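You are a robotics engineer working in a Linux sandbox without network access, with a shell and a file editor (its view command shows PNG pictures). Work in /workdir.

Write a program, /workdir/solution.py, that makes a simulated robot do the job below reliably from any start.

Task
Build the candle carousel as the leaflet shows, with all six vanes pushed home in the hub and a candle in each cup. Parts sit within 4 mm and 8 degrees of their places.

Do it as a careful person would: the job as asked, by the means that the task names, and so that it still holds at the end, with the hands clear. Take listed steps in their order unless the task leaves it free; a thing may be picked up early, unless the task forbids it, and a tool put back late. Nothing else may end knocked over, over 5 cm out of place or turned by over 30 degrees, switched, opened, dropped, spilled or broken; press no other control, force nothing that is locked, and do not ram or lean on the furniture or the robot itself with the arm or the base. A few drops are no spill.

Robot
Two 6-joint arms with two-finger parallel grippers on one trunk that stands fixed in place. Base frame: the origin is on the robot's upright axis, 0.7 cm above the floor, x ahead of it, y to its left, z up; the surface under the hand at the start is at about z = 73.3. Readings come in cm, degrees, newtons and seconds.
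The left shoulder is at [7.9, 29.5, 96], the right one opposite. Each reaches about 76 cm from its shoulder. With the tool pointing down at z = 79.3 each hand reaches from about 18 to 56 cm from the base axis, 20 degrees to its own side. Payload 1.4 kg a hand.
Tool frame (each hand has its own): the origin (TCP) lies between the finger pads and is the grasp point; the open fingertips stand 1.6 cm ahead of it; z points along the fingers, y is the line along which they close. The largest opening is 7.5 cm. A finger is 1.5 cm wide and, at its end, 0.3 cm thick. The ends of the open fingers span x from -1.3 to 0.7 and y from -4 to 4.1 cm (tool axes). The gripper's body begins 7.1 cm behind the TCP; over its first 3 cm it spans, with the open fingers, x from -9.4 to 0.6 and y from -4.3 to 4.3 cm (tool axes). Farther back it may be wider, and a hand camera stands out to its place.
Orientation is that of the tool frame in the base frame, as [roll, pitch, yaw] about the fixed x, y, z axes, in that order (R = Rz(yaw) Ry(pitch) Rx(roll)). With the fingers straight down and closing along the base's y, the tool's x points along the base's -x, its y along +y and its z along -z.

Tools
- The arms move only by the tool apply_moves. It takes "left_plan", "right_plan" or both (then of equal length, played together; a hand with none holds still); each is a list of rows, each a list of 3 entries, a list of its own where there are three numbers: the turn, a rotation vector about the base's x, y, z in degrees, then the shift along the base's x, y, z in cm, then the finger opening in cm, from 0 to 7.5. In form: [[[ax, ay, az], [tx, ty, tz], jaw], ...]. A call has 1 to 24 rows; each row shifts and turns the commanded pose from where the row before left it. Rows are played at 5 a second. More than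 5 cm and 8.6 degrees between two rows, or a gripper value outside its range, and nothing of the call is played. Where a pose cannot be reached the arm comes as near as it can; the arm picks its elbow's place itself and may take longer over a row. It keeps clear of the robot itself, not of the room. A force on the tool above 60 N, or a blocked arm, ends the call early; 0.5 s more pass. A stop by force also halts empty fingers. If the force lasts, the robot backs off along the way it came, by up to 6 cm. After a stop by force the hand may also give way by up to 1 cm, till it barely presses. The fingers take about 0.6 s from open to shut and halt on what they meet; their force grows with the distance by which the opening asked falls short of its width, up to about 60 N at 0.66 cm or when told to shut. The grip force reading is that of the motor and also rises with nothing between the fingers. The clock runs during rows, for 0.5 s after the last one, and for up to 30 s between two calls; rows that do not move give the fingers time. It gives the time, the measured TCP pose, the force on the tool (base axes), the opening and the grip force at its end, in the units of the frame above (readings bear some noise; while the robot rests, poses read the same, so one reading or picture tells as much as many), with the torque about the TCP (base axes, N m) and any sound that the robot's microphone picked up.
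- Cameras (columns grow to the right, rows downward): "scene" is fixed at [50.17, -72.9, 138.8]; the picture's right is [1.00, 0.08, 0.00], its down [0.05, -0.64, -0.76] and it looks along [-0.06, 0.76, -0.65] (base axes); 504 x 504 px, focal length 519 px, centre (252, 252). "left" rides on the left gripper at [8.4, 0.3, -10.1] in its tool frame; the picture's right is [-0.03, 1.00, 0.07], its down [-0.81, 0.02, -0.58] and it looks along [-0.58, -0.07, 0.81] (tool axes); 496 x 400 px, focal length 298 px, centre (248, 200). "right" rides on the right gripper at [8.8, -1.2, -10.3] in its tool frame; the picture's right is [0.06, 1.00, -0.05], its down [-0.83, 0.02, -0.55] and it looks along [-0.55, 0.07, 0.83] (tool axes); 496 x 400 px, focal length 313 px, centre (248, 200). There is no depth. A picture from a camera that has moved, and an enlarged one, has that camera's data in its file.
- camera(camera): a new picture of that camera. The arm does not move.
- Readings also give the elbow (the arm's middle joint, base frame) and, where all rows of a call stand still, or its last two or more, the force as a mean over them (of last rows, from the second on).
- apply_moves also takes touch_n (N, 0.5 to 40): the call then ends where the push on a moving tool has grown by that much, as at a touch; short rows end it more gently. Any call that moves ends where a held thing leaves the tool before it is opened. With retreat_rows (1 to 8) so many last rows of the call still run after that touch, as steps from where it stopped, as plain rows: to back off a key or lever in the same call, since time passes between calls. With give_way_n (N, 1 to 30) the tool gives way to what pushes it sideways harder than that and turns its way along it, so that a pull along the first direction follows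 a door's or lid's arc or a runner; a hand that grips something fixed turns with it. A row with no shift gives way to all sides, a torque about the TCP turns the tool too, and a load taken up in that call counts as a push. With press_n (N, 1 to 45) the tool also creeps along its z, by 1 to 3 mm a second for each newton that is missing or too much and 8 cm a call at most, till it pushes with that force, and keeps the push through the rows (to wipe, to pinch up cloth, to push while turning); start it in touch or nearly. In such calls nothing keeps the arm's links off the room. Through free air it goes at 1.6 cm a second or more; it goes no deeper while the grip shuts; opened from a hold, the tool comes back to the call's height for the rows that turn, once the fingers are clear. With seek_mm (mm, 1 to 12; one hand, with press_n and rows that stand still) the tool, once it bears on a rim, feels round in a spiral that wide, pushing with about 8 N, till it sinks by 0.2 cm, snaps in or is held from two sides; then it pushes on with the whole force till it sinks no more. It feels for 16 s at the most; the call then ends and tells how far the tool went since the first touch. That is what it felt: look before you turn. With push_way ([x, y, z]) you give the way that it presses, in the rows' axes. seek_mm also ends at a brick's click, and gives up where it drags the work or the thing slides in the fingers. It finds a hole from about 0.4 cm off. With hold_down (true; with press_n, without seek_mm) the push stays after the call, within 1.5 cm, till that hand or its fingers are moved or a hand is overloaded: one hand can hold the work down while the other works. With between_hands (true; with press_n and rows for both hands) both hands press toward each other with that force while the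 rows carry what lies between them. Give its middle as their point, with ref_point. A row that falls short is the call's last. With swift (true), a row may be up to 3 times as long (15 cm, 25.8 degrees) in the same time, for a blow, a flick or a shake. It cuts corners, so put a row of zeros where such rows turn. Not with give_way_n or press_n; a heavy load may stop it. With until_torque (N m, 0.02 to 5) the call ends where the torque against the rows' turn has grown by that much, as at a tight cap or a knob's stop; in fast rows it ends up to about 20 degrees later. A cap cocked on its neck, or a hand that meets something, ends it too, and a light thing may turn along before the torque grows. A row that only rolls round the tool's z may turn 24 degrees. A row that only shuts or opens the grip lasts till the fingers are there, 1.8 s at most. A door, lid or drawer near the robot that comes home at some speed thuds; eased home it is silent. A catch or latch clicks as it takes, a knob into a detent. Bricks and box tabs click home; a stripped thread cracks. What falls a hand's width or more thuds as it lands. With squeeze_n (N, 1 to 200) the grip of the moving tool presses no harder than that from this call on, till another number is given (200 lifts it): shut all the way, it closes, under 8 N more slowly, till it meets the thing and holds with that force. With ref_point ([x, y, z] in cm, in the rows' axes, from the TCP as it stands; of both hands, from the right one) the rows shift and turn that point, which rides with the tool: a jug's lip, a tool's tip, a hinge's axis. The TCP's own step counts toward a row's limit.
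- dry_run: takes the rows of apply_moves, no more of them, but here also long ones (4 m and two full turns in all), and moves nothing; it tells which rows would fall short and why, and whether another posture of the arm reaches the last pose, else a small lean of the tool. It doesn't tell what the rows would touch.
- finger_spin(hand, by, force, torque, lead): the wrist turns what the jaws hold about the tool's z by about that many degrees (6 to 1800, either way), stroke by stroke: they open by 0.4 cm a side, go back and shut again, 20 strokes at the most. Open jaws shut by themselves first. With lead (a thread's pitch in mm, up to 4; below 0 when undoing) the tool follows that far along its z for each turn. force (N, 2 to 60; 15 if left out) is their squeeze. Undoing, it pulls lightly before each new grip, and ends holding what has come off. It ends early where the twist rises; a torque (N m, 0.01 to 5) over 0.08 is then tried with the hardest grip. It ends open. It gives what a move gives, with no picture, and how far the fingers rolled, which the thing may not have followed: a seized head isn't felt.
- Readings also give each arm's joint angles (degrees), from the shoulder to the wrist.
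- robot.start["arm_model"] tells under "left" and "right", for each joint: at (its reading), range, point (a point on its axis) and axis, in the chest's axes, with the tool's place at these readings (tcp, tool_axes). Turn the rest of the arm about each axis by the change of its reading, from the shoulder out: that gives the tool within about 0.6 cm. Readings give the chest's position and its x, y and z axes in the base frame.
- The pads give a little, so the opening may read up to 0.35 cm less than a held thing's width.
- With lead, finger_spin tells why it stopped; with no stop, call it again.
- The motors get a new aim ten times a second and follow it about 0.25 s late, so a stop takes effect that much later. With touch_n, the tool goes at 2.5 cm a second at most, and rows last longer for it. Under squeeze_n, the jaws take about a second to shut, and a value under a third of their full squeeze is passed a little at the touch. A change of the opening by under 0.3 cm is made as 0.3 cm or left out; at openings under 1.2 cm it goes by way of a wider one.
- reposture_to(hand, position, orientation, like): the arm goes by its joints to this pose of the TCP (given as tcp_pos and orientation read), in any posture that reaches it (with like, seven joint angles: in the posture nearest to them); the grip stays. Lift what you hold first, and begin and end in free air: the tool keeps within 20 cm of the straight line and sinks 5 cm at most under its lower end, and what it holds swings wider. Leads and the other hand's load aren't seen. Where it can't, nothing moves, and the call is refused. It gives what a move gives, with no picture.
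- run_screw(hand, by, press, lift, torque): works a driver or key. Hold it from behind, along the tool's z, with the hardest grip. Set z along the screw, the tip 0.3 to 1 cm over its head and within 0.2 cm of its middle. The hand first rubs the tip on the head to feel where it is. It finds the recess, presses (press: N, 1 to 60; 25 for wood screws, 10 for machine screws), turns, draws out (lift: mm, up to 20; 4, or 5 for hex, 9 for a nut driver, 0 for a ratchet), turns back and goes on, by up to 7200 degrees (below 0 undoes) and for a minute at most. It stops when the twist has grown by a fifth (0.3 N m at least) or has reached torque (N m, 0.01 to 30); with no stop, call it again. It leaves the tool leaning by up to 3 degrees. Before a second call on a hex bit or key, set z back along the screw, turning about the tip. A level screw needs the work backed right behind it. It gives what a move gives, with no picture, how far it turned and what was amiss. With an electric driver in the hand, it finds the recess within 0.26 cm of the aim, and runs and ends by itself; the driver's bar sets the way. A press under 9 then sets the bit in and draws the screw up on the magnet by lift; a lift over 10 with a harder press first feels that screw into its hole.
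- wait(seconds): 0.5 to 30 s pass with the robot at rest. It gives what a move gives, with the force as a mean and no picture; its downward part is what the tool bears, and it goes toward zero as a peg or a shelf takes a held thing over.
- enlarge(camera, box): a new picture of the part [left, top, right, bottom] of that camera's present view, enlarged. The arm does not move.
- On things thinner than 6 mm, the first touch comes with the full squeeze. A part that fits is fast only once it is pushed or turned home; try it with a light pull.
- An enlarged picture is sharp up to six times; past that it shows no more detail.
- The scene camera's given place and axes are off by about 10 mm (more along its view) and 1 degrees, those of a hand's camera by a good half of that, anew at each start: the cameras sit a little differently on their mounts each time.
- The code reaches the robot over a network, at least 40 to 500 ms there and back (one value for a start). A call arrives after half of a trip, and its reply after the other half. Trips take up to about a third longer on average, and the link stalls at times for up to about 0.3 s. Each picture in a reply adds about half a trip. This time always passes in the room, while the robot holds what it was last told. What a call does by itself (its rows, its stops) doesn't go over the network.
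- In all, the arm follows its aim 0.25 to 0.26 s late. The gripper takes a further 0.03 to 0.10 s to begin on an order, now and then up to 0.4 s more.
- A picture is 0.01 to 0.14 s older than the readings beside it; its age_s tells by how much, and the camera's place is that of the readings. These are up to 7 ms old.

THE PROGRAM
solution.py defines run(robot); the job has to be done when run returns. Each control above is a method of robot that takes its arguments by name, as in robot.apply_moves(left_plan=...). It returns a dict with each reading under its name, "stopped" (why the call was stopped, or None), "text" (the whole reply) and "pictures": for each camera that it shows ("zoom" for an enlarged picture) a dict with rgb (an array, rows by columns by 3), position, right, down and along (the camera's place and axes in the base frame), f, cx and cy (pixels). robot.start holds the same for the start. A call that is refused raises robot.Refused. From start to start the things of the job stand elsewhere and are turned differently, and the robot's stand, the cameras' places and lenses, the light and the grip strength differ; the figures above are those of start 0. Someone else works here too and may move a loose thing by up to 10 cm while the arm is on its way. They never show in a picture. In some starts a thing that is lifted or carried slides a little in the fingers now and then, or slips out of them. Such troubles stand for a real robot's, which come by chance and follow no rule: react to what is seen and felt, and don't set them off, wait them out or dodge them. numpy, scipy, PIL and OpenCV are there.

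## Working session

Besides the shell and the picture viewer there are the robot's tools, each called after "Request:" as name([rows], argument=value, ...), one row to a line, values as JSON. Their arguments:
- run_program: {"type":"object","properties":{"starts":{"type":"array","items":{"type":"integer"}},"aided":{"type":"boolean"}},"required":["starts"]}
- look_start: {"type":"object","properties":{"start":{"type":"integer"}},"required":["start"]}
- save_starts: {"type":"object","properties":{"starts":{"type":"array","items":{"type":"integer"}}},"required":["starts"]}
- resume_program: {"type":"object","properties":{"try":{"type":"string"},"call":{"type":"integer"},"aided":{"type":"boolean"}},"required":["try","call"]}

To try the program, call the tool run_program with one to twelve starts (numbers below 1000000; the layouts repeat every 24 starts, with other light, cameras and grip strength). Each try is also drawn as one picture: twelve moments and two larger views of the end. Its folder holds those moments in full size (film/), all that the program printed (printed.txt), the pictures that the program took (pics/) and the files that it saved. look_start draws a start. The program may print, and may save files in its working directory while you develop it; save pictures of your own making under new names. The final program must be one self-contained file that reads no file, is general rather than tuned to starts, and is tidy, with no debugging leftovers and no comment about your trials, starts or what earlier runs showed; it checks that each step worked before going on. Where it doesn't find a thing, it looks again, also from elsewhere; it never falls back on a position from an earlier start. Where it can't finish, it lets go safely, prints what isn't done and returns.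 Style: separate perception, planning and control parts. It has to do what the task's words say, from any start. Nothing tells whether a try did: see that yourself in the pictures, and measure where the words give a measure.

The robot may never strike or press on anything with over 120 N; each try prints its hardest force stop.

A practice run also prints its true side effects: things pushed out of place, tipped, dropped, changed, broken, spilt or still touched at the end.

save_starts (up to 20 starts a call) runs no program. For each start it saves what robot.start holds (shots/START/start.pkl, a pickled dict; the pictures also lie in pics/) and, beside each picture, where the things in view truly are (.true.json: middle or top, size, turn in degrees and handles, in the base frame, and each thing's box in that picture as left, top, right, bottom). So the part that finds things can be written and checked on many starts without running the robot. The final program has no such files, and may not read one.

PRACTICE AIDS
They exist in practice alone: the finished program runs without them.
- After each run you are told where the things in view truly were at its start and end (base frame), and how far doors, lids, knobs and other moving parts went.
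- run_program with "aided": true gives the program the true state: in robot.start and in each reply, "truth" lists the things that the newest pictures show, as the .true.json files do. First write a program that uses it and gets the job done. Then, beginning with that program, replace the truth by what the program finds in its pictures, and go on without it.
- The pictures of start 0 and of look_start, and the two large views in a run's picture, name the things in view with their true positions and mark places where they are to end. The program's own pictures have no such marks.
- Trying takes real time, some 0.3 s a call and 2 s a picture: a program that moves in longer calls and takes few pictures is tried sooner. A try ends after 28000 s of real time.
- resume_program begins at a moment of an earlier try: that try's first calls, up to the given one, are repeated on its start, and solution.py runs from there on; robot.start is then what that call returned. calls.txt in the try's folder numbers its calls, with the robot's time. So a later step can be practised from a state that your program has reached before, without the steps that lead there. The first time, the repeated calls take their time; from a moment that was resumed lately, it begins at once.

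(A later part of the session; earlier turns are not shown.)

```bash
cd /workdir && cat src/a_geom.py src/b_shapes.py src/c_kit.py
```

```text
import heapq
import itertools
from contextlib import suppress
from dataclasses import dataclass, replace
from functools import cache, cached_property, lru_cache, partial

import cv2
import numpy as np
from scipy.linalg import block_diag
from scipy.sparse.csgraph import dijkstra
from scipy.spatial import ConvexHull, cKDTree
from scipy.spatial.transform import Rotation

# ----------------------------------------------------------------------------------------
# Geometry. Lengths are in cm and angles in degrees; a pose is a 4 x 4 matrix.
# ----------------------------------------------------------------------------------------

X, Y, Z = np.eye(3)


def unit(v):
    v = np.asarray(v, float)
    return v / np.maximum(np.linalg.norm(v, axis=-1, keepdims=True), 1e-12)


def length(v):
    return np.linalg.norm(v, axis=-1)


def wrap(angle, period=360.0):
    return (angle + period / 2) % period - period / 2


def skew(v):
    return np.array([[0, -v[2], v[1]], [v[2], 0, -v[0]], [-v[1], v[0], 0]])


def rot(vector):
    """Rotation matrix of a rotation vector."""
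    vector = np.radians(vector)
    angle = max(np.sqrt(vector @ vector), 1e-9)
    k = skew(vector / angle)
    return np.eye(3) + np.sin(angle) * k + (1 - np.cos(angle)) * k @ k


def rotvec(matrix):
    return Rotation.from_matrix(matrix[..., :3, :3]).as_rotvec(degrees=True)


def pose(rotation=None, position=(0, 0, 0)):
    out = np.eye(4)
    if rotation is not None:
        out[:3, :3] = rotation
    out[:3, 3] = position
    return out


def shift(x=0.0, y=0.0, z=0.0):
    return pose(None, (x, y, z))


def turn(vector, about=(0, 0, 0)):
    """Pose that turns by a rotation vector about a point."""
    r = rot(vector)
    return pose(r, np.asarray(about) - r @ about)


def inverse(p):
    return np.linalg.inv(p)


def apply(p, points):
    """Points moved by a pose, or by each pose of a stack."""
    moved = np.asarray(points) @ np.swapaxes(p[..., :3, :3], -1, -2)
    return moved + (p[..., None, :3, 3] if np.ndim(points) > 1 else p[..., :3, 3])


def heading(v):
    return np.degrees(np.arctan2(v[..., 1], v[..., 0]))


def level(angle):
    """Level unit vector with the given heading."""
    a = np.radians(angle)
    return np.stack([np.cos(a), np.sin(a), np.zeros_like(a)], -1)


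def angle_between(a, b):
    return np.degrees(np.arccos(np.clip(np.sum(unit(a) * unit(b), -1), -1, 1)))


def nudge(p, step):
    """Shift a pose by step[:3] and turn it about its own origin by step[3:], in outer axes."""
    return pose(rot(step[3:]) @ p[:3, :3], p[:3, 3] + step[:3])


def gap(a, b):
    """The nudge that takes pose a to pose b."""
    return np.r_[b[:3, 3] - a[:3, 3], rotvec(b[:3, :3] @ a[:3, :3].T)]


def between(a, b, share):
    return nudge(a, gap(a, b) * share)


def carry(arm, axes=np.eye(3)):
    """Matrix that restates a nudge for a point at the given arm, and then in other axes."""
    return np.block([[axes, -axes @ np.radians(skew(arm))], [np.zeros((3, 3)), axes]])


def pointing(position, yaw=0.0, tilt=0.0):
    """Tool pose with the fingers down, then raised by `tilt` toward the heading `yaw`."""
    return pose(rot(yaw * Z) @ rot((180 - tilt) * Y), position)


class Kinematics:
    """Closed-form kinematics of one arm. Joints: pan, shoulder, elbow, pitch, roll, spin."""

    def __init__(self, model, chest):
        points, axes = np.array(model["point"]), np.array(model["axis"])
        at, limits = np.array(model["at"]), np.array(model["range"])
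        wrist = points[5] + axes[5] * ((points[6] - points[5]) @ axes[5])
        forearm = points[4] - points[3]
        outward = np.cross(axes[1], Z)
        self.shoulder = np.r_[points[0, :2], points[1, 2]] + chest
        self.offset = (points[1] - points[0]) @ outward
        self.upper = length(points[3] - points[1])
        self.fore = length(forearm)
        self.link = length(wrist - points[4])
        self.bend = at[1] + at[3] - np.degrees(np.arctan2(forearm @ outward, forearm[2]))
        self.wrist_in_tool = np.array(model["tool_axes"]) @ (wrist - model["tcp"])
        self.limits = np.array([[-110, 110], limits[1], [self.bend, limits[3, 1]], limits[4],
                                limits[5] - 90, limits[6]])

    def chain(self, q):
        """Shoulder, elbow, pitch joint and wrist positions, and the tool's pose."""
        q = np.radians(np.asarray(q, float))[..., None]
        out = np.cos(q[..., 0, :]) * X + np.sin(q[..., 0, :]) * Y
        side = np.cross(Z, out)

        def along(angle):
            return np.sin(angle) * out + np.cos(angle) * Z

        shoulder = self.shoulder + self.offset * out
        elbow = shoulder + self.upper * along(q[..., 1, :])
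        pitch = elbow + self.fore * along(q[..., 1, :] + q[..., 2, :] - np.radians(self.bend))
        link = along(q[..., 1:4, :].sum(-2))
        wrist = pitch + self.link * link
        z = np.cos(q[..., 4, :]) * link + np.sin(q[..., 4, :]) * side
        neutral = np.cross(side, link)
        x = np.cos(q[..., 5, :]) * neutral + np.sin(q[..., 5, :]) * np.cross(z, neutral)
        tool = np.zeros(z.shape[:-1] + (4, 4))
        tool[..., :3, :3] = np.stack([x, np.cross(z, x), z], -1)
        tool[..., :3, 3] = wrist - tool[..., :3, :3] @ self.wrist_in_tool
        tool[..., 3, 3] = 1
        return shoulder, elbow, pitch, wrist, tool

    def forward(self, q):
        return self.chain(q)[-1]

    def jacobian(self, q, point=(0, 0, 0)):
        """The nudge of a point of the tool for one degree of each joint."""
        here, *others = self.forward(q + np.vstack([np.zeros(6), 0.01 * np.eye(6)])) @ shift(*point)
        return np.array([gap(here, other) for other in others]).T / 0.01

    def solve(self, tool):
        """Joint angles for tool poses; out of reach, the elbow comes out beyond its limit."""
        x, z = tool[..., :3, 0], tool[..., :3, 2]
        wrist = tool[..., :3, 3] + tool[..., :3, :3] @ self.wrist_in_tool - self.shoulder
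        pan = heading(wrist)
        out, side = level(pan), level(pan + 90)
        link_angle = np.arctan2(-np.sum(z * out, -1), -z[..., 2]) + np.pi
        link = np.sin(link_angle)[..., None] * out + np.cos(link_angle)[..., None] * Z
        neutral = np.cross(side, link)
        spin = np.arctan2(np.sum(x * np.cross(z, neutral), -1), np.sum(x * neutral, -1))
        reach = np.sum(wrist * out, -1) - self.offset - self.link * np.sin(link_angle)
        rise = wrist[..., 2] - self.link * np.cos(link_angle)
        cosine = (reach**2 + rise**2 - self.upper**2 - self.fore**2) / (2 * self.upper * self.fore)
        elbow = np.arccos(np.clip(cosine, -1, 1)) - np.sqrt(2 * np.maximum(cosine - 1, 0))
        shoulder = np.arctan2(reach, rise) - np.arctan2(
            self.fore * np.sin(elbow), self.upper + self.fore * np.cos(elbow))
        elbow = elbow + np.radians(self.bend)
        roll = np.arcsin(np.clip(np.sum(z * side, -1), -1, 1))
        return np.degrees(np.stack(
            [np.radians(pan), shoulder, elbow, link_angle - shoulder - elbow, roll, spin], -1))

    def room(self, q):
        """Each joint's distance from its nearer limit."""
        return np.minimum(q - self.limits[:, 0], self.limits[:, 1] - q)


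# ----------------------------------------------------------------------------------------
# Models: the shapes of the kit's parts and of the hand.
# ----------------------------------------------------------------------------------------

PLAIN, WOOD, WAX, RED, GREEN, WHITE, BRASS, BROWN, GREY = range(9)


def spaced(a, b, step):
    """Evenly spaced points between two points, the ends left out."""
    a, b = np.asarray(a, float), np.asarray(b, float)
    n = max(1, int(round(length(b - a) / step)))
    return a + (b - a) * ((np.arange(n) + 0.5) / n)[:, None]


def block(xs, ys, zs):
    return np.array(list(itertools.product(xs, ys, zs)), float)


def thinned(points, step):
    return points[np.unique(np.round(points / step), axis=0, return_index=True)[1]]


class Shape:
    """A union of convex solids, with the edges that a camera can see on it."""

    def __init__(self, step=0.25):
        self.step = step
        self.edges = np.zeros((0, 14))  # point, direction, two face normals, crease flag, paint
        self.flanks = np.zeros((0, 7))  # axis point, radius, normal (radial, axial), paint
        self.planes = np.zeros((0, 4))
        self.firsts = []
        self.triangles = []
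        self.corners = np.zeros((0, 3))
        self.middle, self.radius = np.zeros(3), 0.0

    def _add_edges(self, points, *rest):
        columns = [np.broadcast_to(c, (len(points), np.shape(c)[-1])) for c in rest]
        self.edges = np.vstack([self.edges, np.hstack([points] + columns)])

    def solid(self, corners):
        """Add a convex solid that hides and obstructs, but has no edges to be matched."""
        hull = ConvexHull(corners)
        self.firsts.append(len(self.planes))
        self.planes = np.vstack([self.planes, np.unique(hull.equations.round(5), axis=0)])
        self.triangles += list(hull.points[hull.simplices])
        self.corners = np.vstack([self.corners, hull.points[hull.vertices]])
        self.middle = (self.corners.min(0) + self.corners.max(0)) / 2
        self.radius = length(self.corners - self.middle).max()
        return self

    def faceted(self, corners, paint, creases=True):
        hull = ConvexHull(corners)
        for a, others in enumerate(hull.neighbors):
            for b in others[others > a]:
                na, nb = hull.equations[a, :3], hull.equations[b, :3]
                if na @ nb < 0.999:
                    p, q = hull.points[np.intersect1d(hull.simplices[a], hull.simplices[b])]
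                    self._add_edges(spaced(p, q, self.step), unit(q - p), na, nb,
                                    [creases and na @ nb < 0.3], [paint])
        return self.solid(corners)

    def turned(self, profile, paint, at=(0, 0, 0), creases=()):
        """Add a body of revolution; the profile lists (radius, height) from the bottom up."""
        profile = np.array([(0, profile[0][1]), *profile, (0, profile[-1][1])], float)
        normals = unit(np.diff(profile, axis=0))[:, ::-1] * (1, -1)
        for i, (r, z) in enumerate(profile[1:-1]):
            count = max(8, int(2 * np.pi * r / self.step))
            out = level(np.arange(count) * 360 / count)
            na, nb = (n[0] * out + n[1] * Z for n in normals[i:i + 2])
            self._add_edges(at + r * out + z * Z, np.cross(Z, out), na, nb, [i in creases], [paint])
        ring = level(np.arange(0, 360, 15 if profile[:, 0].max() > 3 else 36))
        for a, b, normal in zip(profile, profile[1:], normals):
            if normal[0] > 0.1:
                self.solid(np.vstack([at + r * ring + z * Z for r, z in (a, b)]))
                rows = [[*(at + z * Z), r, *normal, paint] for r, z in spaced(a, b, self.step)]
                self.flanks = np.vstack([self.flanks, rows])
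        return self

    def mark(self, line, *normals, paint=PLAIN):
        """Add a visible line on one face, such as the rim of a hole, or between two faces."""
        for p, q in zip(line, line[1:]):
            self._add_edges(spaced(p, q, self.step), unit(q - p), normals[0], normals[-1],
                            [True], [paint])
        return self

    def hole(self, at, radius):
        return self.mark(at + radius * level(np.arange(0, 361, 20)), Z)

    @cached_property
    def cloud(self):
        """Points all over the surface."""
        points = [self.corners]
        for triangle in self.triangles:
            n = int(length(triangle - triangle[[1, 2, 0]]).max() / 0.4) + 1
            a, b = np.triu_indices(n + 1)
            points.append(np.c_[a, b - a, n - b] @ triangle / n)
        return thinned(np.vstack(points), 0.4)

    def outline(self, eye):
        """Visible edge points, their directions, outward normals (0 at creases) and paints."""
        e = self.edges
        sight = unit(eye - e[:, :3])
        a, b = np.sum(sight * e[:, 6:9], 1), np.sum(sight * e[:, 9:12], 1)
        rim = a * b < 0
        keep = rim | ((np.minimum(a, b) > 0.15) & (e[:, 12] > 0))
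        found = [np.c_[e[:, :6], (e[:, 6:9] + e[:, 9:12]) * rim[:, None], e[:, 13]][keep]]
        f = self.flanks
        sight = eye - f[:, :3]
        cosine = (f[:, 3] - f[:, 5] / f[:, 4] * sight[:, 2]) / (length(sight[:, :2]) + 1e-9)
        seen = np.abs(cosine) < 0.98
        f, azimuth, spread = f[seen], heading(sight[seen]), np.degrees(np.arccos(cosine[seen]))
        for out in (level(azimuth + spread), level(azimuth - spread)):
            found.append(np.c_[f[:, :3] + f[:, 3:4] * out, f[:, 4:5] * Z - f[:, 5:6] * out,
                               f[:, 4:5] * out + f[:, 5:6] * Z, f[:, 6]])
        found = np.vstack(found)
        found = found[~self.hides(found[:, :3], eye)]
        return found[:, :3], found[:, 3:6], found[:, 6:9], found[:, 9].astype(int)

    def hides(self, points, eye, grow=-0.015):
        """Which points have this shape between them and the eye."""
        start = points + 0.25 * unit(eye - points)
        a = (start @ self.planes[:, :3].T + self.planes[:, 3] - grow).astype(np.float32)
        slope = (self.planes @ np.r_[eye, 1] - grow).astype(np.float32) - a + np.float32(1e-7)
        share = -a / slope
        enter = np.maximum.reduceat(np.where(slope < 0, share, 0), self.firsts, axis=1)
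        leave = np.minimum.reduceat(np.where(slope > 0, share, 1), self.firsts, axis=1)
        return (np.maximum(enter, 0) < np.minimum(leave, 1)).any(1)

    def distance(self, points):
        """A lower bound on the distance of points from the shape, negative inside it."""
        outside = points @ self.planes[:, :3].T + self.planes[:, 3]
        return np.maximum.reduceat(outside, self.firsts, axis=-1).min(-1)


# The kit at unit size. Every part's z is up as it is built in; a vane's x runs from its tenon.
PLATE_TOP, PIN_TOP, CUP_TOP, CUP_FLOOR = 1.72, 3.3, 3.07, 1.97
CUPS = block((-5.01, 5.01), (-5.98, 5.98), (0,))
POST_SPACING = 6.935
POST_SHOULDERS, POST_TOP = (1.26, 14.75), 16.05
TURNTABLE_REST, SHAFT_TOP = 2.04, 18.66
BRIDGE_THICKNESS = 1.15
HUB_FLAT, HUB_THICKNESS, HUB_BORE = 2.5, 2.26, 2.11
TENON = 1.225
BOARD_THICKNESS = 0.85


def board_shape():
    """The board with its post holder and vane rests, the table, and room for the leaflet."""
    shape = Shape(1.5).faceted(block((-40.44, 40.44), (-17.8, 12.05), (-BOARD_THICKNESS, 0)), PLAIN)
    shape.step = 0.6
    shape.faceted(block((-36.59, -27.92), (5.26, 8.34), (0, 1.55)), BROWN, creases=False)
    for at in block((17.13, 31.1), (-11.49, -2.83, 5.82), (0,)):
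        shape.faceted(at + block((-2.8, 2.8), (-0.41, 0.41), (0, 1.37)), BROWN, creases=False)
    table = block((-150, 150), (-150, 150), (-20, -BOARD_THICKNESS))
    leaflet = np.vstack([block((-31, 24), (18, 45), (4,)), block((-31, 24), (28,), (26,))])
    return shape.solid(table).solid(leaflet)


def base_shape():
    shape = Shape(1.0).turned([(9.61, 0), (9.61, 1.5), (9.4, PLATE_TOP)], BROWN)
    shape.step = 0.3
    shape.turned([(0.29, PLATE_TOP), (0.29, 3.15), (0.15, PIN_TOP)], PLAIN)
    for cup in CUPS:
        shape.turned([(1.74, 1.92), (1.74, 1.97), (1.138, 1.97), (1.138, CUP_TOP)], BRASS, cup, [3])
        shape.hole(cup + (CUP_TOP - 0.08) * Z, 0.882)
    for x in (-POST_SPACING, POST_SPACING):
        shape.hole((x, 0, PLATE_TOP - 0.07), 0.44)
    return shape


def turntable_shape():
    shape = Shape(0.3).turned([(4.445, 0), (4.445, 1.51)], WHITE, creases=[1])
    shape.turned([(0.72, 1.51), (0.72, 10.4), (0.28, 10.79)], WOOD)
    shape.turned([(0.282, 10.79), (0.282, 18.5), (0.14, SHAFT_TOP)], BRASS)
    for angle in (90, 210, 330):
        shape.turned([(1.095, 2.18), (0.03, 6.44)], GREEN, 2.987 * level(angle))
    return shape


def candle_shape():
    return Shape(0.15).turned([(0.77, 0), (0.87, 0.1), (0.87, 4.79), (0.42, 5.25)], WAX)


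def post_shape():
    low, high = POST_SHOULDERS
    shape = Shape(0.25).turned(
        [(0.82, low), (0.82, 2.41), (0.605, 2.78), (0.79, 3.25), (0.615, 3.61), (0.806, 7.93),
         (0.65, 12.41), (0.81, 12.95), (0.64, 13.4), (0.82, 13.9), (0.82, high)], RED)
    shape.step = 0.15
    shape.turned([(0.32, 0), (0.44, 0.12), (0.44, low)], WOOD)
    return shape.turned([(0.44, high), (0.44, POST_TOP - 0.12), (0.32, POST_TOP)], WOOD)


def bridge_shape():
    shape = Shape().faceted(block((-8.28, 8.28), (-1.245, 1.245), (0, BRIDGE_THICKNESS)), GREEN)
    for x in (-POST_SPACING, POST_SPACING):
        shape.hole((x, 0, BRIDGE_THICKNESS - 0.08), 0.453)
    return shape.hole((0, 0, BRIDGE_THICKNESS - 0.13), 0.341)


def hub_shape():
    ring = level(np.arange(30, 360, 60)) * HUB_FLAT / np.cos(np.pi / 6)
    shape = Shape(0.15).faceted(np.vstack([ring, ring + HUB_THICKNESS * Z]), RED)
    shape.turned([(0.683, HUB_THICKNESS), (0.683, 3.43), (0.783, 3.83), (0.24, 4.66)], WOOD)
    socket = block((HUB_FLAT - 0.08,), (-0.427, 0.427), (-0.295, 0.295))[[0, 1, 3, 2, 0]]
    for angle in range(0, 360, 60):
        shape.mark((socket + HUB_THICKNESS / 2 * Z) @ rot(angle * Z).T, level(angle))
    return shape


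def vane_shape():
    shape = Shape(0.2).faceted(np.vstack([block((0,), (-0.32, 0.32), (-0.2, 0.2)), block(
        (0.12, TENON), (-0.42, 0.42), (-0.295, 0.295))]), WOOD)
    shape.faceted(block((TENON, 7.51), (-0.53, 0.53), (-0.46, 0.46)), WOOD)
    blade = np.vstack([block((x,), (-w, w), (-0.06, 0.06))
                       for x, w in ((4.08, 1.08), (10.275, 2.135), (11.24, 1.165))])
    return shape.faceted(blade @ rot(27 * X).T, WOOD, creases=False)


SHAPES = {"board": board_shape(), "base": base_shape(), "turntable": turntable_shape(),
          "candle": candle_shape(), "post": post_shape(), "bridge": bridge_shape(),
          "hub": hub_shape(), "vane": vane_shape()}


# A finger in the tool's frame: for each z, the x of its back edge and the y of its two faces.
FINGER = np.array([(-6.1, -7.7, 0.36, 2.38), (-5.0, -6.63, 0.31, 2.35), (-1.0, -3.06, 0.12, 0.74),
                   (1.55, -0.58, 0.0, 0.31), (1.68, -0.4, 0.0, 0.25)])
FINGER_FRONT = 0.61


def finger_edges(opening, side):
    """A finger's inner back, inner front and outer front edges, from the root to the tip."""
    z, back, inner, outer = FINGER.T
    front = np.full(len(z), FINGER_FRONT)
    return [np.c_[x, side * (y + opening / 2), z]
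            for x, y in ((back, inner), (0.49 - 0.025 * z, inner), (front, outer))]


@lru_cache(64)
def hand_shape(opening):
    shape = Shape(0.2).solid(block((-9.4, 0.9), (-6, 6), (-17, -5.9)))
    for side in (1, -1):
        back, front, outer = finger_edges(opening, side)
        for rows in (slice(0, 3), slice(2, 5)):
            shape.solid(np.vstack([back[rows], front[rows], outer[rows]]))
        shape.mark(back, -side * Y, side * Y - X, paint=GREY)
        shape.mark(outer, X, side * Y - X, paint=GREY).mark(front[1:3], X, -side * Y)
        shape.mark(np.array([back[-1], front[-1], outer[-1]]), X, Z, paint=GREY)
    return shape


@lru_cache(64)
def hand_balls(opening):
    """Balls (centre and radius) that stand for the gripper when clearances are checked."""
    balls = []
    for side, z in itertools.product((1, -1), (1.6, 1.1, 0.5, -0.2, -1, -2, -3, -4, -5)):
        back, inner, outer = (np.interp(z, FINGER[:, 0], column) for column in FINGER.T[1:])
        radius = (outer - inner) / 2
        count = int((FINGER_FRONT - back) / (0.4 + radius)) + 2
        balls += [(x, side * (opening / 2 + inner + radius), z, radius)
                  for x in np.linspace(back + radius, FINGER_FRONT - radius, count)]
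    balls += [(*at, 1.7) for at in block((-8, -5.6, -3.2, -0.8), (-3.3, -1.1, 1.1, 3.3), (-7.9,))]
    balls += [(-4.4, 0, z, 3.8) for z in (-11, -14, -17)]
    return np.array(balls)
```

```bash
cd /workdir && cat src/d_view.py src/e_fit.py src/f_belief.py src/g_world.py
```

```text
# ----------------------------------------------------------------------------------------
# Perception: pictures, fitting shapes to them, and one joint estimate of where things are.
# ----------------------------------------------------------------------------------------

# Each paint's hue and its leeway, then its least and greatest saturation.
PAINTS = {PLAIN: (0, 181, 0, 1), WOOD: (42, 26, 0.1, 0.75), WAX: (40, 24, 0.35, 1),
          RED: (-10, 26, 0.3, 1), GREEN: (125, 55, 0.1, 1), WHITE: (0, 181, 0, 0.3),
          BRASS: (42, 24, 0.2, 1), BROWN: (20, 40, 0.05, 1), GREY: (0, 181, 0, 0.3)}


class View:
    """One picture with its lens; the camera's pose is kept elsewhere."""

    def __init__(self, picture):
        self.rgb = picture["rgb"]
        self.f = picture["f"]
        self.centre = np.array([picture["cx"], picture["cy"]]) - 0.5
        self.size = np.array(self.rgb.shape[1::-1])
        levels = cv2.GaussianBlur(self.rgb.astype(np.float32), (0, 0), 0.9)
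        around = cv2.GaussianBlur(levels, (0, 0), 4) + 20
        gx, gy = (cv2.Scharr(levels, -1, i, 1 - i) / (32 * around) for i in (1, 0))
        gx, gy = (cv2.transform(g, 1.6 * np.eye(3) - 1 / 3) for g in (gx, gy))
        self.tensor = cv2.merge([cv2.transform(g, np.ones((1, 3)))
                                 for g in (gx * gx, gx * gy, gy * gy)])
        hue, saturation, _ = cv2.split(cv2.cvtColor(levels, cv2.COLOR_RGB2HSV))
        by_hue = sum((abs(wrap(np.arange(361) - middle)) < leeway) << paint
                     for paint, (middle, leeway, _, _) in PAINTS.items())
        by_saturation = sum((abs(np.linspace(0, 1, 101) - (low + high) / 2) <= (high - low) / 2)
                            << paint for paint, (_, _, low, high) in PAINTS.items())
        self.paints = np.uint16(by_hue[np.int16(hue)] & by_saturation[np.int16(saturation * 100)])

    @cached_property
    def halved(self):
        cx, cy = (self.centre + 0.5) / 2
        rgb = cv2.resize(self.rgb, None, fx=0.5, fy=0.5, interpolation=cv2.INTER_AREA)
        return View({"rgb": rgb, "f": self.f / 2, "cx": cx, "cy": cy})

    def pixels(self, points):
        return self.centre + self.f * points[..., :2] / np.maximum(points[..., 2:], 0.5)

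    def rays(self, pixels):
        return np.c_[(pixels - self.centre) / self.f, np.ones(len(pixels))]

    def shows(self, pixels, border=3):
        return np.all((pixels > border) & (pixels < self.size - 1 - border), -1)

    def contrast(self, pixels, normals):
        """Strength of the edges across the given normals; pixels is a 2-d array of points."""
        t = cv2.remap(self.tensor, np.float32(pixels), None, cv2.INTER_LINEAR)
        nx, ny = np.moveaxis(np.float32(normals), -1, 0)
        across = t[..., 0] * nx * nx + 2 * t[..., 1] * nx * ny + t[..., 2] * ny * ny
        return np.sqrt(np.abs(across)) - np.sqrt(np.abs(t[..., 0] + t[..., 2] - across))

    def painted(self, pixels, paint):
        """A weight that is low where the colour can't be the given paint."""
        flags = cv2.remap(self.paints, np.float32(pixels), None, cv2.INTER_NEAREST)
        return np.float32([0.2, 1])[(flags >> np.uint16(paint)) & 1]

    def likeness(self, pixels, normals, paint):
        """How much the picture looks like the border of something with the given paint."""
        c = np.maximum(self.contrast(pixels, normals), 0)
        return c / (c + 0.04) * self.painted(pixels - 2.5 * normals, paint)

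    def edges_near(self, pixels, normals, paint, reach):
        """Offsets and strengths of the edges met along each normal."""
        steps = np.arange(-reach - 1, reach + 2.0)
        line = pixels[:, None] + steps[:, None] * normals[:, None]
        aside = (normals[:, ::-1] * (1, -1))[:, None]
        c = sum(self.contrast(line + k * aside, normals[:, None]) for k in (-1.3, 0, 1.3)) / 3
        before, here, after = c[:, :-2], c[:, 1:-1], c[:, 2:]
        peak = (here > before) & (here >= after) & (here > 0.008)
        offsets = steps[1:-1] + peak * 0.5 * (after - before) / (2 * here - before - after + 1e-9)
        inside = self.painted(line[:, 1:-1] - 2.5 * normals[:, None], paint[:, None])
        return offsets, peak * here / (np.abs(here) + 0.04) * inside

    def seeds(self, paint, step, reach):
        """Pixels on a grid that have the given paint and a strong edge within reach."""
        strong = np.uint8(self.tensor[..., 0] + self.tensor[..., 2] > 0.04**2)
        near = cv2.dilate(strong, np.ones((2 * reach + 1,) * 2))
        return step * np.argwhere(((self.paints >> paint) & near)[::step, ::step])[:, ::-1]


def camera_pose(picture):
    return pose(np.array([picture[k] for k in ("right", "down", "along")]).T, picture["position"])


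@dataclass
class Fit:
    """Where a shape lies before a camera, and how well the picture bears that out."""
    relative: np.ndarray
    information: np.ndarray
    pull: np.ndarray
    quality: float
    wholeness: float
    support: int
    surprise: float

    @property
    def merit(self):
        return self.quality * min(1.0, 0.8 + self.support / 300) - 0.004 * self.surprise

    @property
    def credit(self):
        """A stricter merit, for fits that come out of a wide search."""
        return min(self.merit, self.wholeness)


def all_round(scores, normals):
    """A mean of scores along an outline that is high only if it is so on every side."""
    weights = np.maximum(level(np.arange(0, 360, 60))[:, :2] @ normals.T, 0)**4 + 0.01
    return np.prod((weights / weights.sum(1, keepdims=True)) @ scores, 0)**(1 / 6)


class Matcher:
    """Aligns a shape's outline with the edges of a view.

    The seven unknowns are a nudge of the pose, in camera axes, and the change of size.
    `hidden` tells which points, in camera coordinates, other things cover."""

    def __init__(self, view, shape, relative, scale, spread, hidden=None):
        self.view, self.shape, self.hidden = view, shape, hidden
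        self.relative, self.scale = relative, scale
        self.spread = spread + 1e-8 * np.eye(7)
        self.stiffness = np.linalg.inv(self.spread)

    def visible(self, change, most):
        """The part of the shape's outline that the view should show."""
        relative, scale = nudge(self.relative, change[:6]), self.scale + change[6]
        outline = self.shape.outline(inverse(relative)[:3, 3] / scale)
        points = apply(relative, scale * outline[0])
        keep = np.flatnonzero(self.view.shows(self.view.pixels(points)) & (points[:, 2] > 2))
        keep = keep[::len(keep) // (2 * most) + 1]
        if self.hidden and len(keep):
            keep = keep[~self.hidden(points[keep])]
        return [column[keep[::len(keep) // most + 1]] for column in outline]

    def trace(self, change, outline):
        """Outline pixels, their normals, paints, depths and slopes against the unknowns."""
        relative, scale = nudge(self.relative, change[:6]), self.scale + change[6]
        arms, along, outward = (column @ relative[:3, :3].T for column in outline[:3])
        points = scale * arms + relative[:3, 3]
        pixels = self.view.pixels(points)
        normals = unit(self.view.pixels(points + 0.01 * along) - pixels)[:, ::-1] * (1, -1)
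        normals[np.sum(normals * (self.view.pixels(points + 0.01 * outward) - pixels), 1) < 0] *= -1
        depth = points[:, 2:]
        slope = np.c_[normals, -np.sum(normals * points[:, :2] / depth, 1)] * self.view.f / depth
        slopes = np.c_[slope, np.radians(np.cross(scale * arms, slope)), np.sum(slope * arms, 1)]
        return pixels, normals, outline[3] * outward.any(1), depth[:, 0], slopes

    def slides(self, change, count):
        """Starting values that slide the whole outline onto strong edges."""
        pixels, normals, paint, depth, _ = self.trace(change, self.visible(change, 120))
        if len(pixels) < 12:
            return []
        f, relative = self.view.f, nudge(self.relative, change[:6])
        ray = self.view.rays(pixels).mean(0)
        slope = np.c_[np.eye(2), -ray[:2]] * f / depth.mean()
        arm = ray * depth.mean() - relative[:3, 3]
        slopes = np.c_[slope, np.radians(np.cross(arm, slope)), slope @ arm / self.scale]
        spread = slopes @ self.spread @ slopes.T + np.eye(2)
        reach = np.minimum(3.5 * np.sqrt(np.diag(spread)), 130)
        if reach.max() < 6:
            return [change]
        step = max(1.5, reach.max() / 40)
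        grid = np.stack(np.meshgrid(*(np.arange(-r, r, step) for r in reach)), -1)
        shifts = grid.reshape(-1, 2)
        score = self.view.likeness(pixels[:, None] + shifts, normals[:, None], paint[:, None])
        score = cv2.GaussianBlur(score.mean(0).reshape(grid.shape[:2]), (0, 0), 1.0)
        peak = (score == cv2.dilate(score, np.ones((5, 5)))).ravel()
        weighted = shifts @ np.linalg.inv(spread)
        score = score.ravel() * peak * np.exp(-0.02 * np.sum(weighted * shifts, 1))
        best = [i for i in np.argsort(-score)[:count] if score[i] > 0.6 * score.max()]
        return [change + self.spread @ slopes.T @ weighted[i] for i in best] + [change]

    def refine(self, change, blurs):
        outline = self.visible(change, 150)
        for blur in (*blurs, 2, 1.3):
            if blur == 2:
                outline = self.visible(change, 400)
            pixels, normals, paint, depth, slopes = self.trace(change, outline)
            if len(pixels) < 12:
                return None
            offsets, strength = self.view.edges_near(pixels, normals, paint, int(2.5 * blur) + 2)
            noise = np.maximum(0.4 * blur, 0.012 * self.view.f / depth)
            trust = min(1.0, 80 / len(pixels)) / noise**2
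            # Blur makes a whole outline look a little swollen or shrunk; that is allowed for.
            swelling = (paint != PLAIN) * (0.4 + 0.008 * self.view.f / depth)
            expected = np.zeros((len(pixels), 1))
            for width in (blur, blur, 0.8 * blur, 0.7 * blur):
                pull = strength * np.exp(-0.5 * ((offsets - expected) / width)**2)
                chosen, weights = offsets[np.arange(len(pixels)), pull.argmax(1)], pull.max(1) * trust
                swollen = weights * swelling / (1 + weights @ swelling**2)
                weighted = slopes.T * weights - np.outer(slopes.T @ (weights * swelling), swollen)
                information = weighted @ slopes
                step = np.linalg.solve(information + self.stiffness,
                                       weighted @ chosen - self.stiffness @ change)
                expected = (slopes @ step + swelling * (swollen @ (chosen - slopes @ step)))[:, None]
            change = change + step
        near = np.abs(offsets - expected) < np.maximum(1.2, 3 * noise)[:, None]
        found = np.minimum((strength * near).max(1) / 0.35, 1)
        return Fit(nudge(self.relative, change[:6]), information,
                   (information + self.stiffness) @ change, found.mean(), all_round(found, normals),
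                   len(pixels), change @ self.stiffness @ change)

    def best(self, good=0.8):
        """The best fit, or None if too little is in view."""
        fits = []
        for change in self.slides(np.zeros(7), 3):
            for blurs in ((3,), (14, 8, 5, 3)):
                if max((fit.merit for fit in fits), default=0) < good:
                    fits += filter(None, [self.refine(change, blurs)])
        return max(fits, key=lambda fit: fit.merit, default=None)

    def scores(self, shifts):
        """How well the outline matches the picture after each of many shifts in space."""
        outline = self.visible(np.zeros(7), 60)
        if len(outline[0]) < 12:
            return np.zeros(len(shifts))
        _, normals, paint, _, _ = self.trace(np.zeros(7), outline)
        points = np.float32(apply(self.relative, self.scale * outline[0]))[:, None]
        return np.concatenate([
            all_round(self.view.likeness(self.view.pixels(points + some), normals[:, None],
                                         paint[:, None]), normals)
            for some in np.array_split(np.float32(shifts), len(shifts) // 5000 + 1)])


class Frame:
    """A camera, a tool or a part, placed in its parent's frame."""

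    def __init__(self, kind, parent, local):
        self.kind, self.parent, self.local = kind, parent, local
        self.slot = None
        self.astray = False

    @property
    def pose(self):
        return self.parent.pose @ self.local if self.parent else self.local

    def slopes(self):
        """The nudge of the local pose for each of this frame's unknowns."""
        return np.eye(6)

    def correct(self, step):
        self.local = nudge(self.local, step)


class Linkage(Frame):
    """An arm's end; its unknowns are the offsets of the joints' readings."""

    def __init__(self, parent, kinematics, q):
        super().__init__("linkage", parent, kinematics.forward(q))
        self.kinematics, self.q, self.offsets = kinematics, q, np.zeros(6)

    def slopes(self):
        return self.kinematics.jacobian(self.q + self.offsets)

    def correct(self, step):
        self.offsets = self.offsets + step
        self.local = self.kinematics.forward(self.q + self.offsets)


class Belief:
    """A Kalman filter over the kit's size and the poses of all frames."""

    def __init__(self):
        self.scale = 1.0
        self.spread = np.array([[0.03**2]])
        self.frames = []

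    def add(self, frame, doubt):
        frame.slot = slice(len(self.spread), len(self.spread) + 6)
        self.spread = np.pad(self.spread, (0, 6))
        self.frames.append(frame)
        self.loosen(frame, doubt)
        return frame

    def remove(self, frame):
        self.spread = np.delete(np.delete(self.spread, frame.slot, 0), frame.slot, 1)
        self.frames.remove(frame)
        for i, each in enumerate(self.frames):
            each.slot = slice(1 + 6 * i, 7 + 6 * i)

    def loosen(self, frame, doubt, about=None):
        """Add doubt in the parent's axes, for shifts and for turns about a point of the parent."""
        root = carry(np.zeros(3) if about is None else frame.local[:3, 3] - about) * doubt
        self.spread[frame.slot, frame.slot] += root @ root.T

    def fade(self, frame, local, doubt, keep=0.0):
        """Draw a frame toward the given local pose, keeping a share of what was known."""
        frame.local = between(local, frame.local, keep)
        self.spread[frame.slot] *= keep
        self.spread[:, frame.slot] *= keep
        self.loosen(frame, np.sqrt(1 - keep**2) * np.array(doubt))

    def slopes(self, frame, seen_from):
        """Slopes, against all unknowns, of a frame's nudge in another's axes and of the size."""
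        slopes = np.zeros((7, len(self.spread)))
        slopes[6, 0] = frame.kind != "tool"
        point, axes = frame.pose[:3, 3], seen_from.pose[:3, :3]
        for link, sign in ((frame, 1), (seen_from, -1)):
            while link:
                outer = link.parent.pose[:3, :3] if link.parent else np.eye(3)
                restate = carry((point - link.pose[:3, 3]) @ outer, axes.T @ outer)
                slopes[:6, link.slot] += sign * restate @ link.slopes()
                link = link.parent
        return slopes

    def relation(self, frame, seen_from):
        """A frame's pose in another frame, and the spread of that pose and of its size."""
        slopes = self.slopes(frame, seen_from)
        return inverse(seen_from.pose) @ frame.pose, slopes @ self.spread @ slopes.T

    def attach(self, frame, parent):
        """From now on the frame moves with the new parent."""
        change = np.eye(len(self.spread))
        change[frame.slot] = self.slopes(frame, parent)[:6]
        self.spread = change @ self.spread @ change.T
        frame.local, frame.parent = inverse(parent.pose) @ frame.pose, parent

    def absorb(self, frame, camera, fit, noise):
        """Take in a fit; `noise` is the spread of the errors that the fit itself can't see."""
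        slopes = self.slopes(frame, camera)
        shared = self.spread @ slopes.T
        gain = shared @ np.linalg.inv(np.eye(7) + fit.information @ (slopes @ shared + noise))
        step = gain @ fit.pull
        spread = self.spread - gain @ fit.information @ shared.T
        self.spread = (spread + spread.T) / 2
        self.scale += step[0]
        for each in self.frames:
            each.correct(step[each.slot])


class Arm:
    """What is known of one arm: its readings, its frames and the room that it takes up."""

    SIGNS = {"left": (-1, 1, 1, 1, 1, -1), "right": (1, 1, 1, 1, -1, 1)}
    PLAY = np.array([0.15, 0.09, 0.03, 0, 0, 0])
    STIFFNESS = np.array([8000, 8000, 8000, 1000, 1000, 700]) * np.radians(1)**2
    SAG = (0.1, 0.1, 0.1, 0.25, 0.25, 0.25)

    def __init__(self, side, start, belief):
        self.side, self.belief = side, belief
        self.kinematics = Kinematics(start["arm_model"][side], np.array(start["chest position"]))
        self.q, self.opening = self._joints(start), start[f"{side}_grip_width"]
        self.outward = np.sign(self.kinematics.shoulder[1])
        self.flex = np.zeros(6)
        self.grasp = None
        stand = belief.add(Frame("stand", None, pose()), (0.7, 0.7, 0.7, 0.2, 0.2, 0))
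        self.linkage = belief.add(Linkage(stand, self.kinematics, self.q), (1, 2, 2, 3, 2, 3))
        self.tool = belief.add(Frame("tool", self.linkage, pose()), self.SAG)
        told = Rotation.from_euler("xyz", start[f"{side}_orientation"], degrees=True).as_matrix()
        mount = inverse(pose(told, start[f"{side}_tcp_pos"])) @ camera_pose(start["pictures"][side])
        self.camera = belief.add(Frame(side, self.tool, mount), (0.7, 0.7, 0.7, 0.5, 0.5, 0.5))

    def _joints(self, reply):
        angles = np.array(reply[f"{self.side}_joint angles"])[[0, 1, 3, 4, 5, 6]]
        return (angles - (0, 0, 0, 0, 90, 0)) * self.SIGNS[self.side]

    def read(self, reply):
        q = self._joints(reply)
        self.belief.fade(self.tool, pose(), self.SAG, np.exp(-0.03 - length(q - self.q) / 50))
        self.q, self.opening = q, reply[f"{self.side}_grip_width"]
        self.linkage.q = np.clip(self.linkage.q, q - self.flex - self.PLAY, q - self.flex + self.PLAY)
        self.linkage.correct(0)

    def tool_at(self, q):
        """Where the tool truly is at the given readings."""
        link = self.linkage
        return link.parent.pose @ self.kinematics.forward(q + link.offsets) @ self.tool.local

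    def joints_for(self, tool):
        """The readings at which the tool truly has the given pose."""
        link = self.linkage
        ideal = inverse(link.parent.pose) @ tool @ inverse(self.tool.local)
        return self.kinematics.solve(ideal) - link.offsets

    def room(self, q):
        """Degrees left before a joint's limit or the stretched elbow."""
        room = self.kinematics.room(q)
        return np.minimum(room.min(-1), (room[..., 2] - 8) / 2)

    def awkwardness(self, q):
        """A cost for each posture, infinite where it is out of reach."""
        room = self.room(q)
        cost = (np.maximum(14 - room, 0) / 7)**2 + (q[..., 4] / 70)**2 + (q[..., 5] / 150)**2
        return np.where(room > 3, cost, np.inf)

    def bearing(self, point):
        return heading(point - self.kinematics.shoulder)

    def hand(self, opening):
        """Balls (centre and radius) that stand for the gripper and its camera."""
        eye = self.camera.local[:3, 3]
        stalk = [(*at, 1.0) for at in spaced((0, 0, -11), eye, 2)]
        return np.vstack([hand_balls(round(opening, 1)), (*eye + (0.6, 0, -0.8), 1.8), *stalk])

    def balls(self, q, opening):
        """Centres and radii of balls that stand for the whole arm."""
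        hand = self.hand(opening)
        joints = self.kinematics.chain(q + self.linkage.offsets)[:4]
        links = [a + (b - a) * share for a, b, count in zip(joints, joints[1:], (7, 7, 3))
                 for share in np.arange(count) / count]
        centres = [apply(self.tool_at(q), hand[:, :3]),
                   apply(self.linkage.parent.pose, np.stack(links, -2))]
        return np.concatenate(centres, -2), np.r_[hand[:, 3], np.full(len(links), 4.5)]

    def guard(self, q):
        """Centres and radii of the zones that the robot itself keeps free of the other arm."""
        _, elbow, pitch, wrist, tool = self.kinematics.chain(q)
        motor = wrist + 6.5 * np.cross(unit(wrist - pitch), level(q[..., 0] + 90))
        hand = apply(tool, [self.camera.local[:3, 3], (-4.4, 0, -10)])
        links = np.stack([elbow, (elbow + pitch) / 2, pitch, wrist, motor], -2)
        return np.concatenate([links, hand], -2), np.array([7, 7, 7.8, 5, 4.5, 2.5, 4.5])


def deflection(arm, q, point, force):
    """How far each joint must be led, in degrees, for a point of the tool to exert a force."""
    return arm.kinematics.jacobian(q + arm.linkage.offsets, point)[:3].T @ force / arm.STIFFNESS


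def spacing(centres, radii, other_centres, other_radii):
    """The least gap between two sets of balls."""
    distances = length(centres[..., :, None, :] - other_centres[..., None, :, :])
    return (distances - radii[:, None] - other_radii).min((-2, -1))


class World:
    """The arms, the fixed camera, the board and the parts whose places are known."""

    def __init__(self, start):
        self.belief = Belief()
        self.arms = [Arm(side, start, self.belief) for side in ("left", "right")]
        self.overview = self.belief.add(
            Frame("scene", None, camera_pose(start["pictures"]["scene"])), (1.3, 1.3, 1.8, 1, 1, 1))
        self.board = self.base = None
        self.parts = []
        self.tried = []

    @property
    def scale(self):
        return self.belief.scale

    def other(self, arm):
        return self.arms[arm is self.arms[0]]

    def of_kind(self, kind):
        return [part for part in self.parts if part.kind == kind]

    def loose(self, kind=None):
        """The parts that lie about."""
        return [part for part in self.parts
                if part.parent is self.board and part is not self.base and kind in (None, part.kind)]

    def forget(self, part):
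        for child in [other for other in self.parts if other.parent is part]:
            self.forget(child)
        self.parts.remove(part)
        self.belief.remove(part)

    def held_by(self, arm):
        return next((part for part in self.parts if part.parent is arm.tool), None)

    def model(self, frame):
        """The shape of a part or a tool, and its size."""
        for arm in self.arms:
            if frame is arm.tool:
                return hand_shape(round(arm.opening, 1)), 1.0
        return SHAPES[frame.kind], self.scale

    def points(self, frame, points):
        """Points of the unit-sized model, in the room."""
        return apply(frame.pose, self.model(frame)[1] * np.asarray(points))

    def middle(self, part):
        return self.points(part, SHAPES[part.kind].middle)
```

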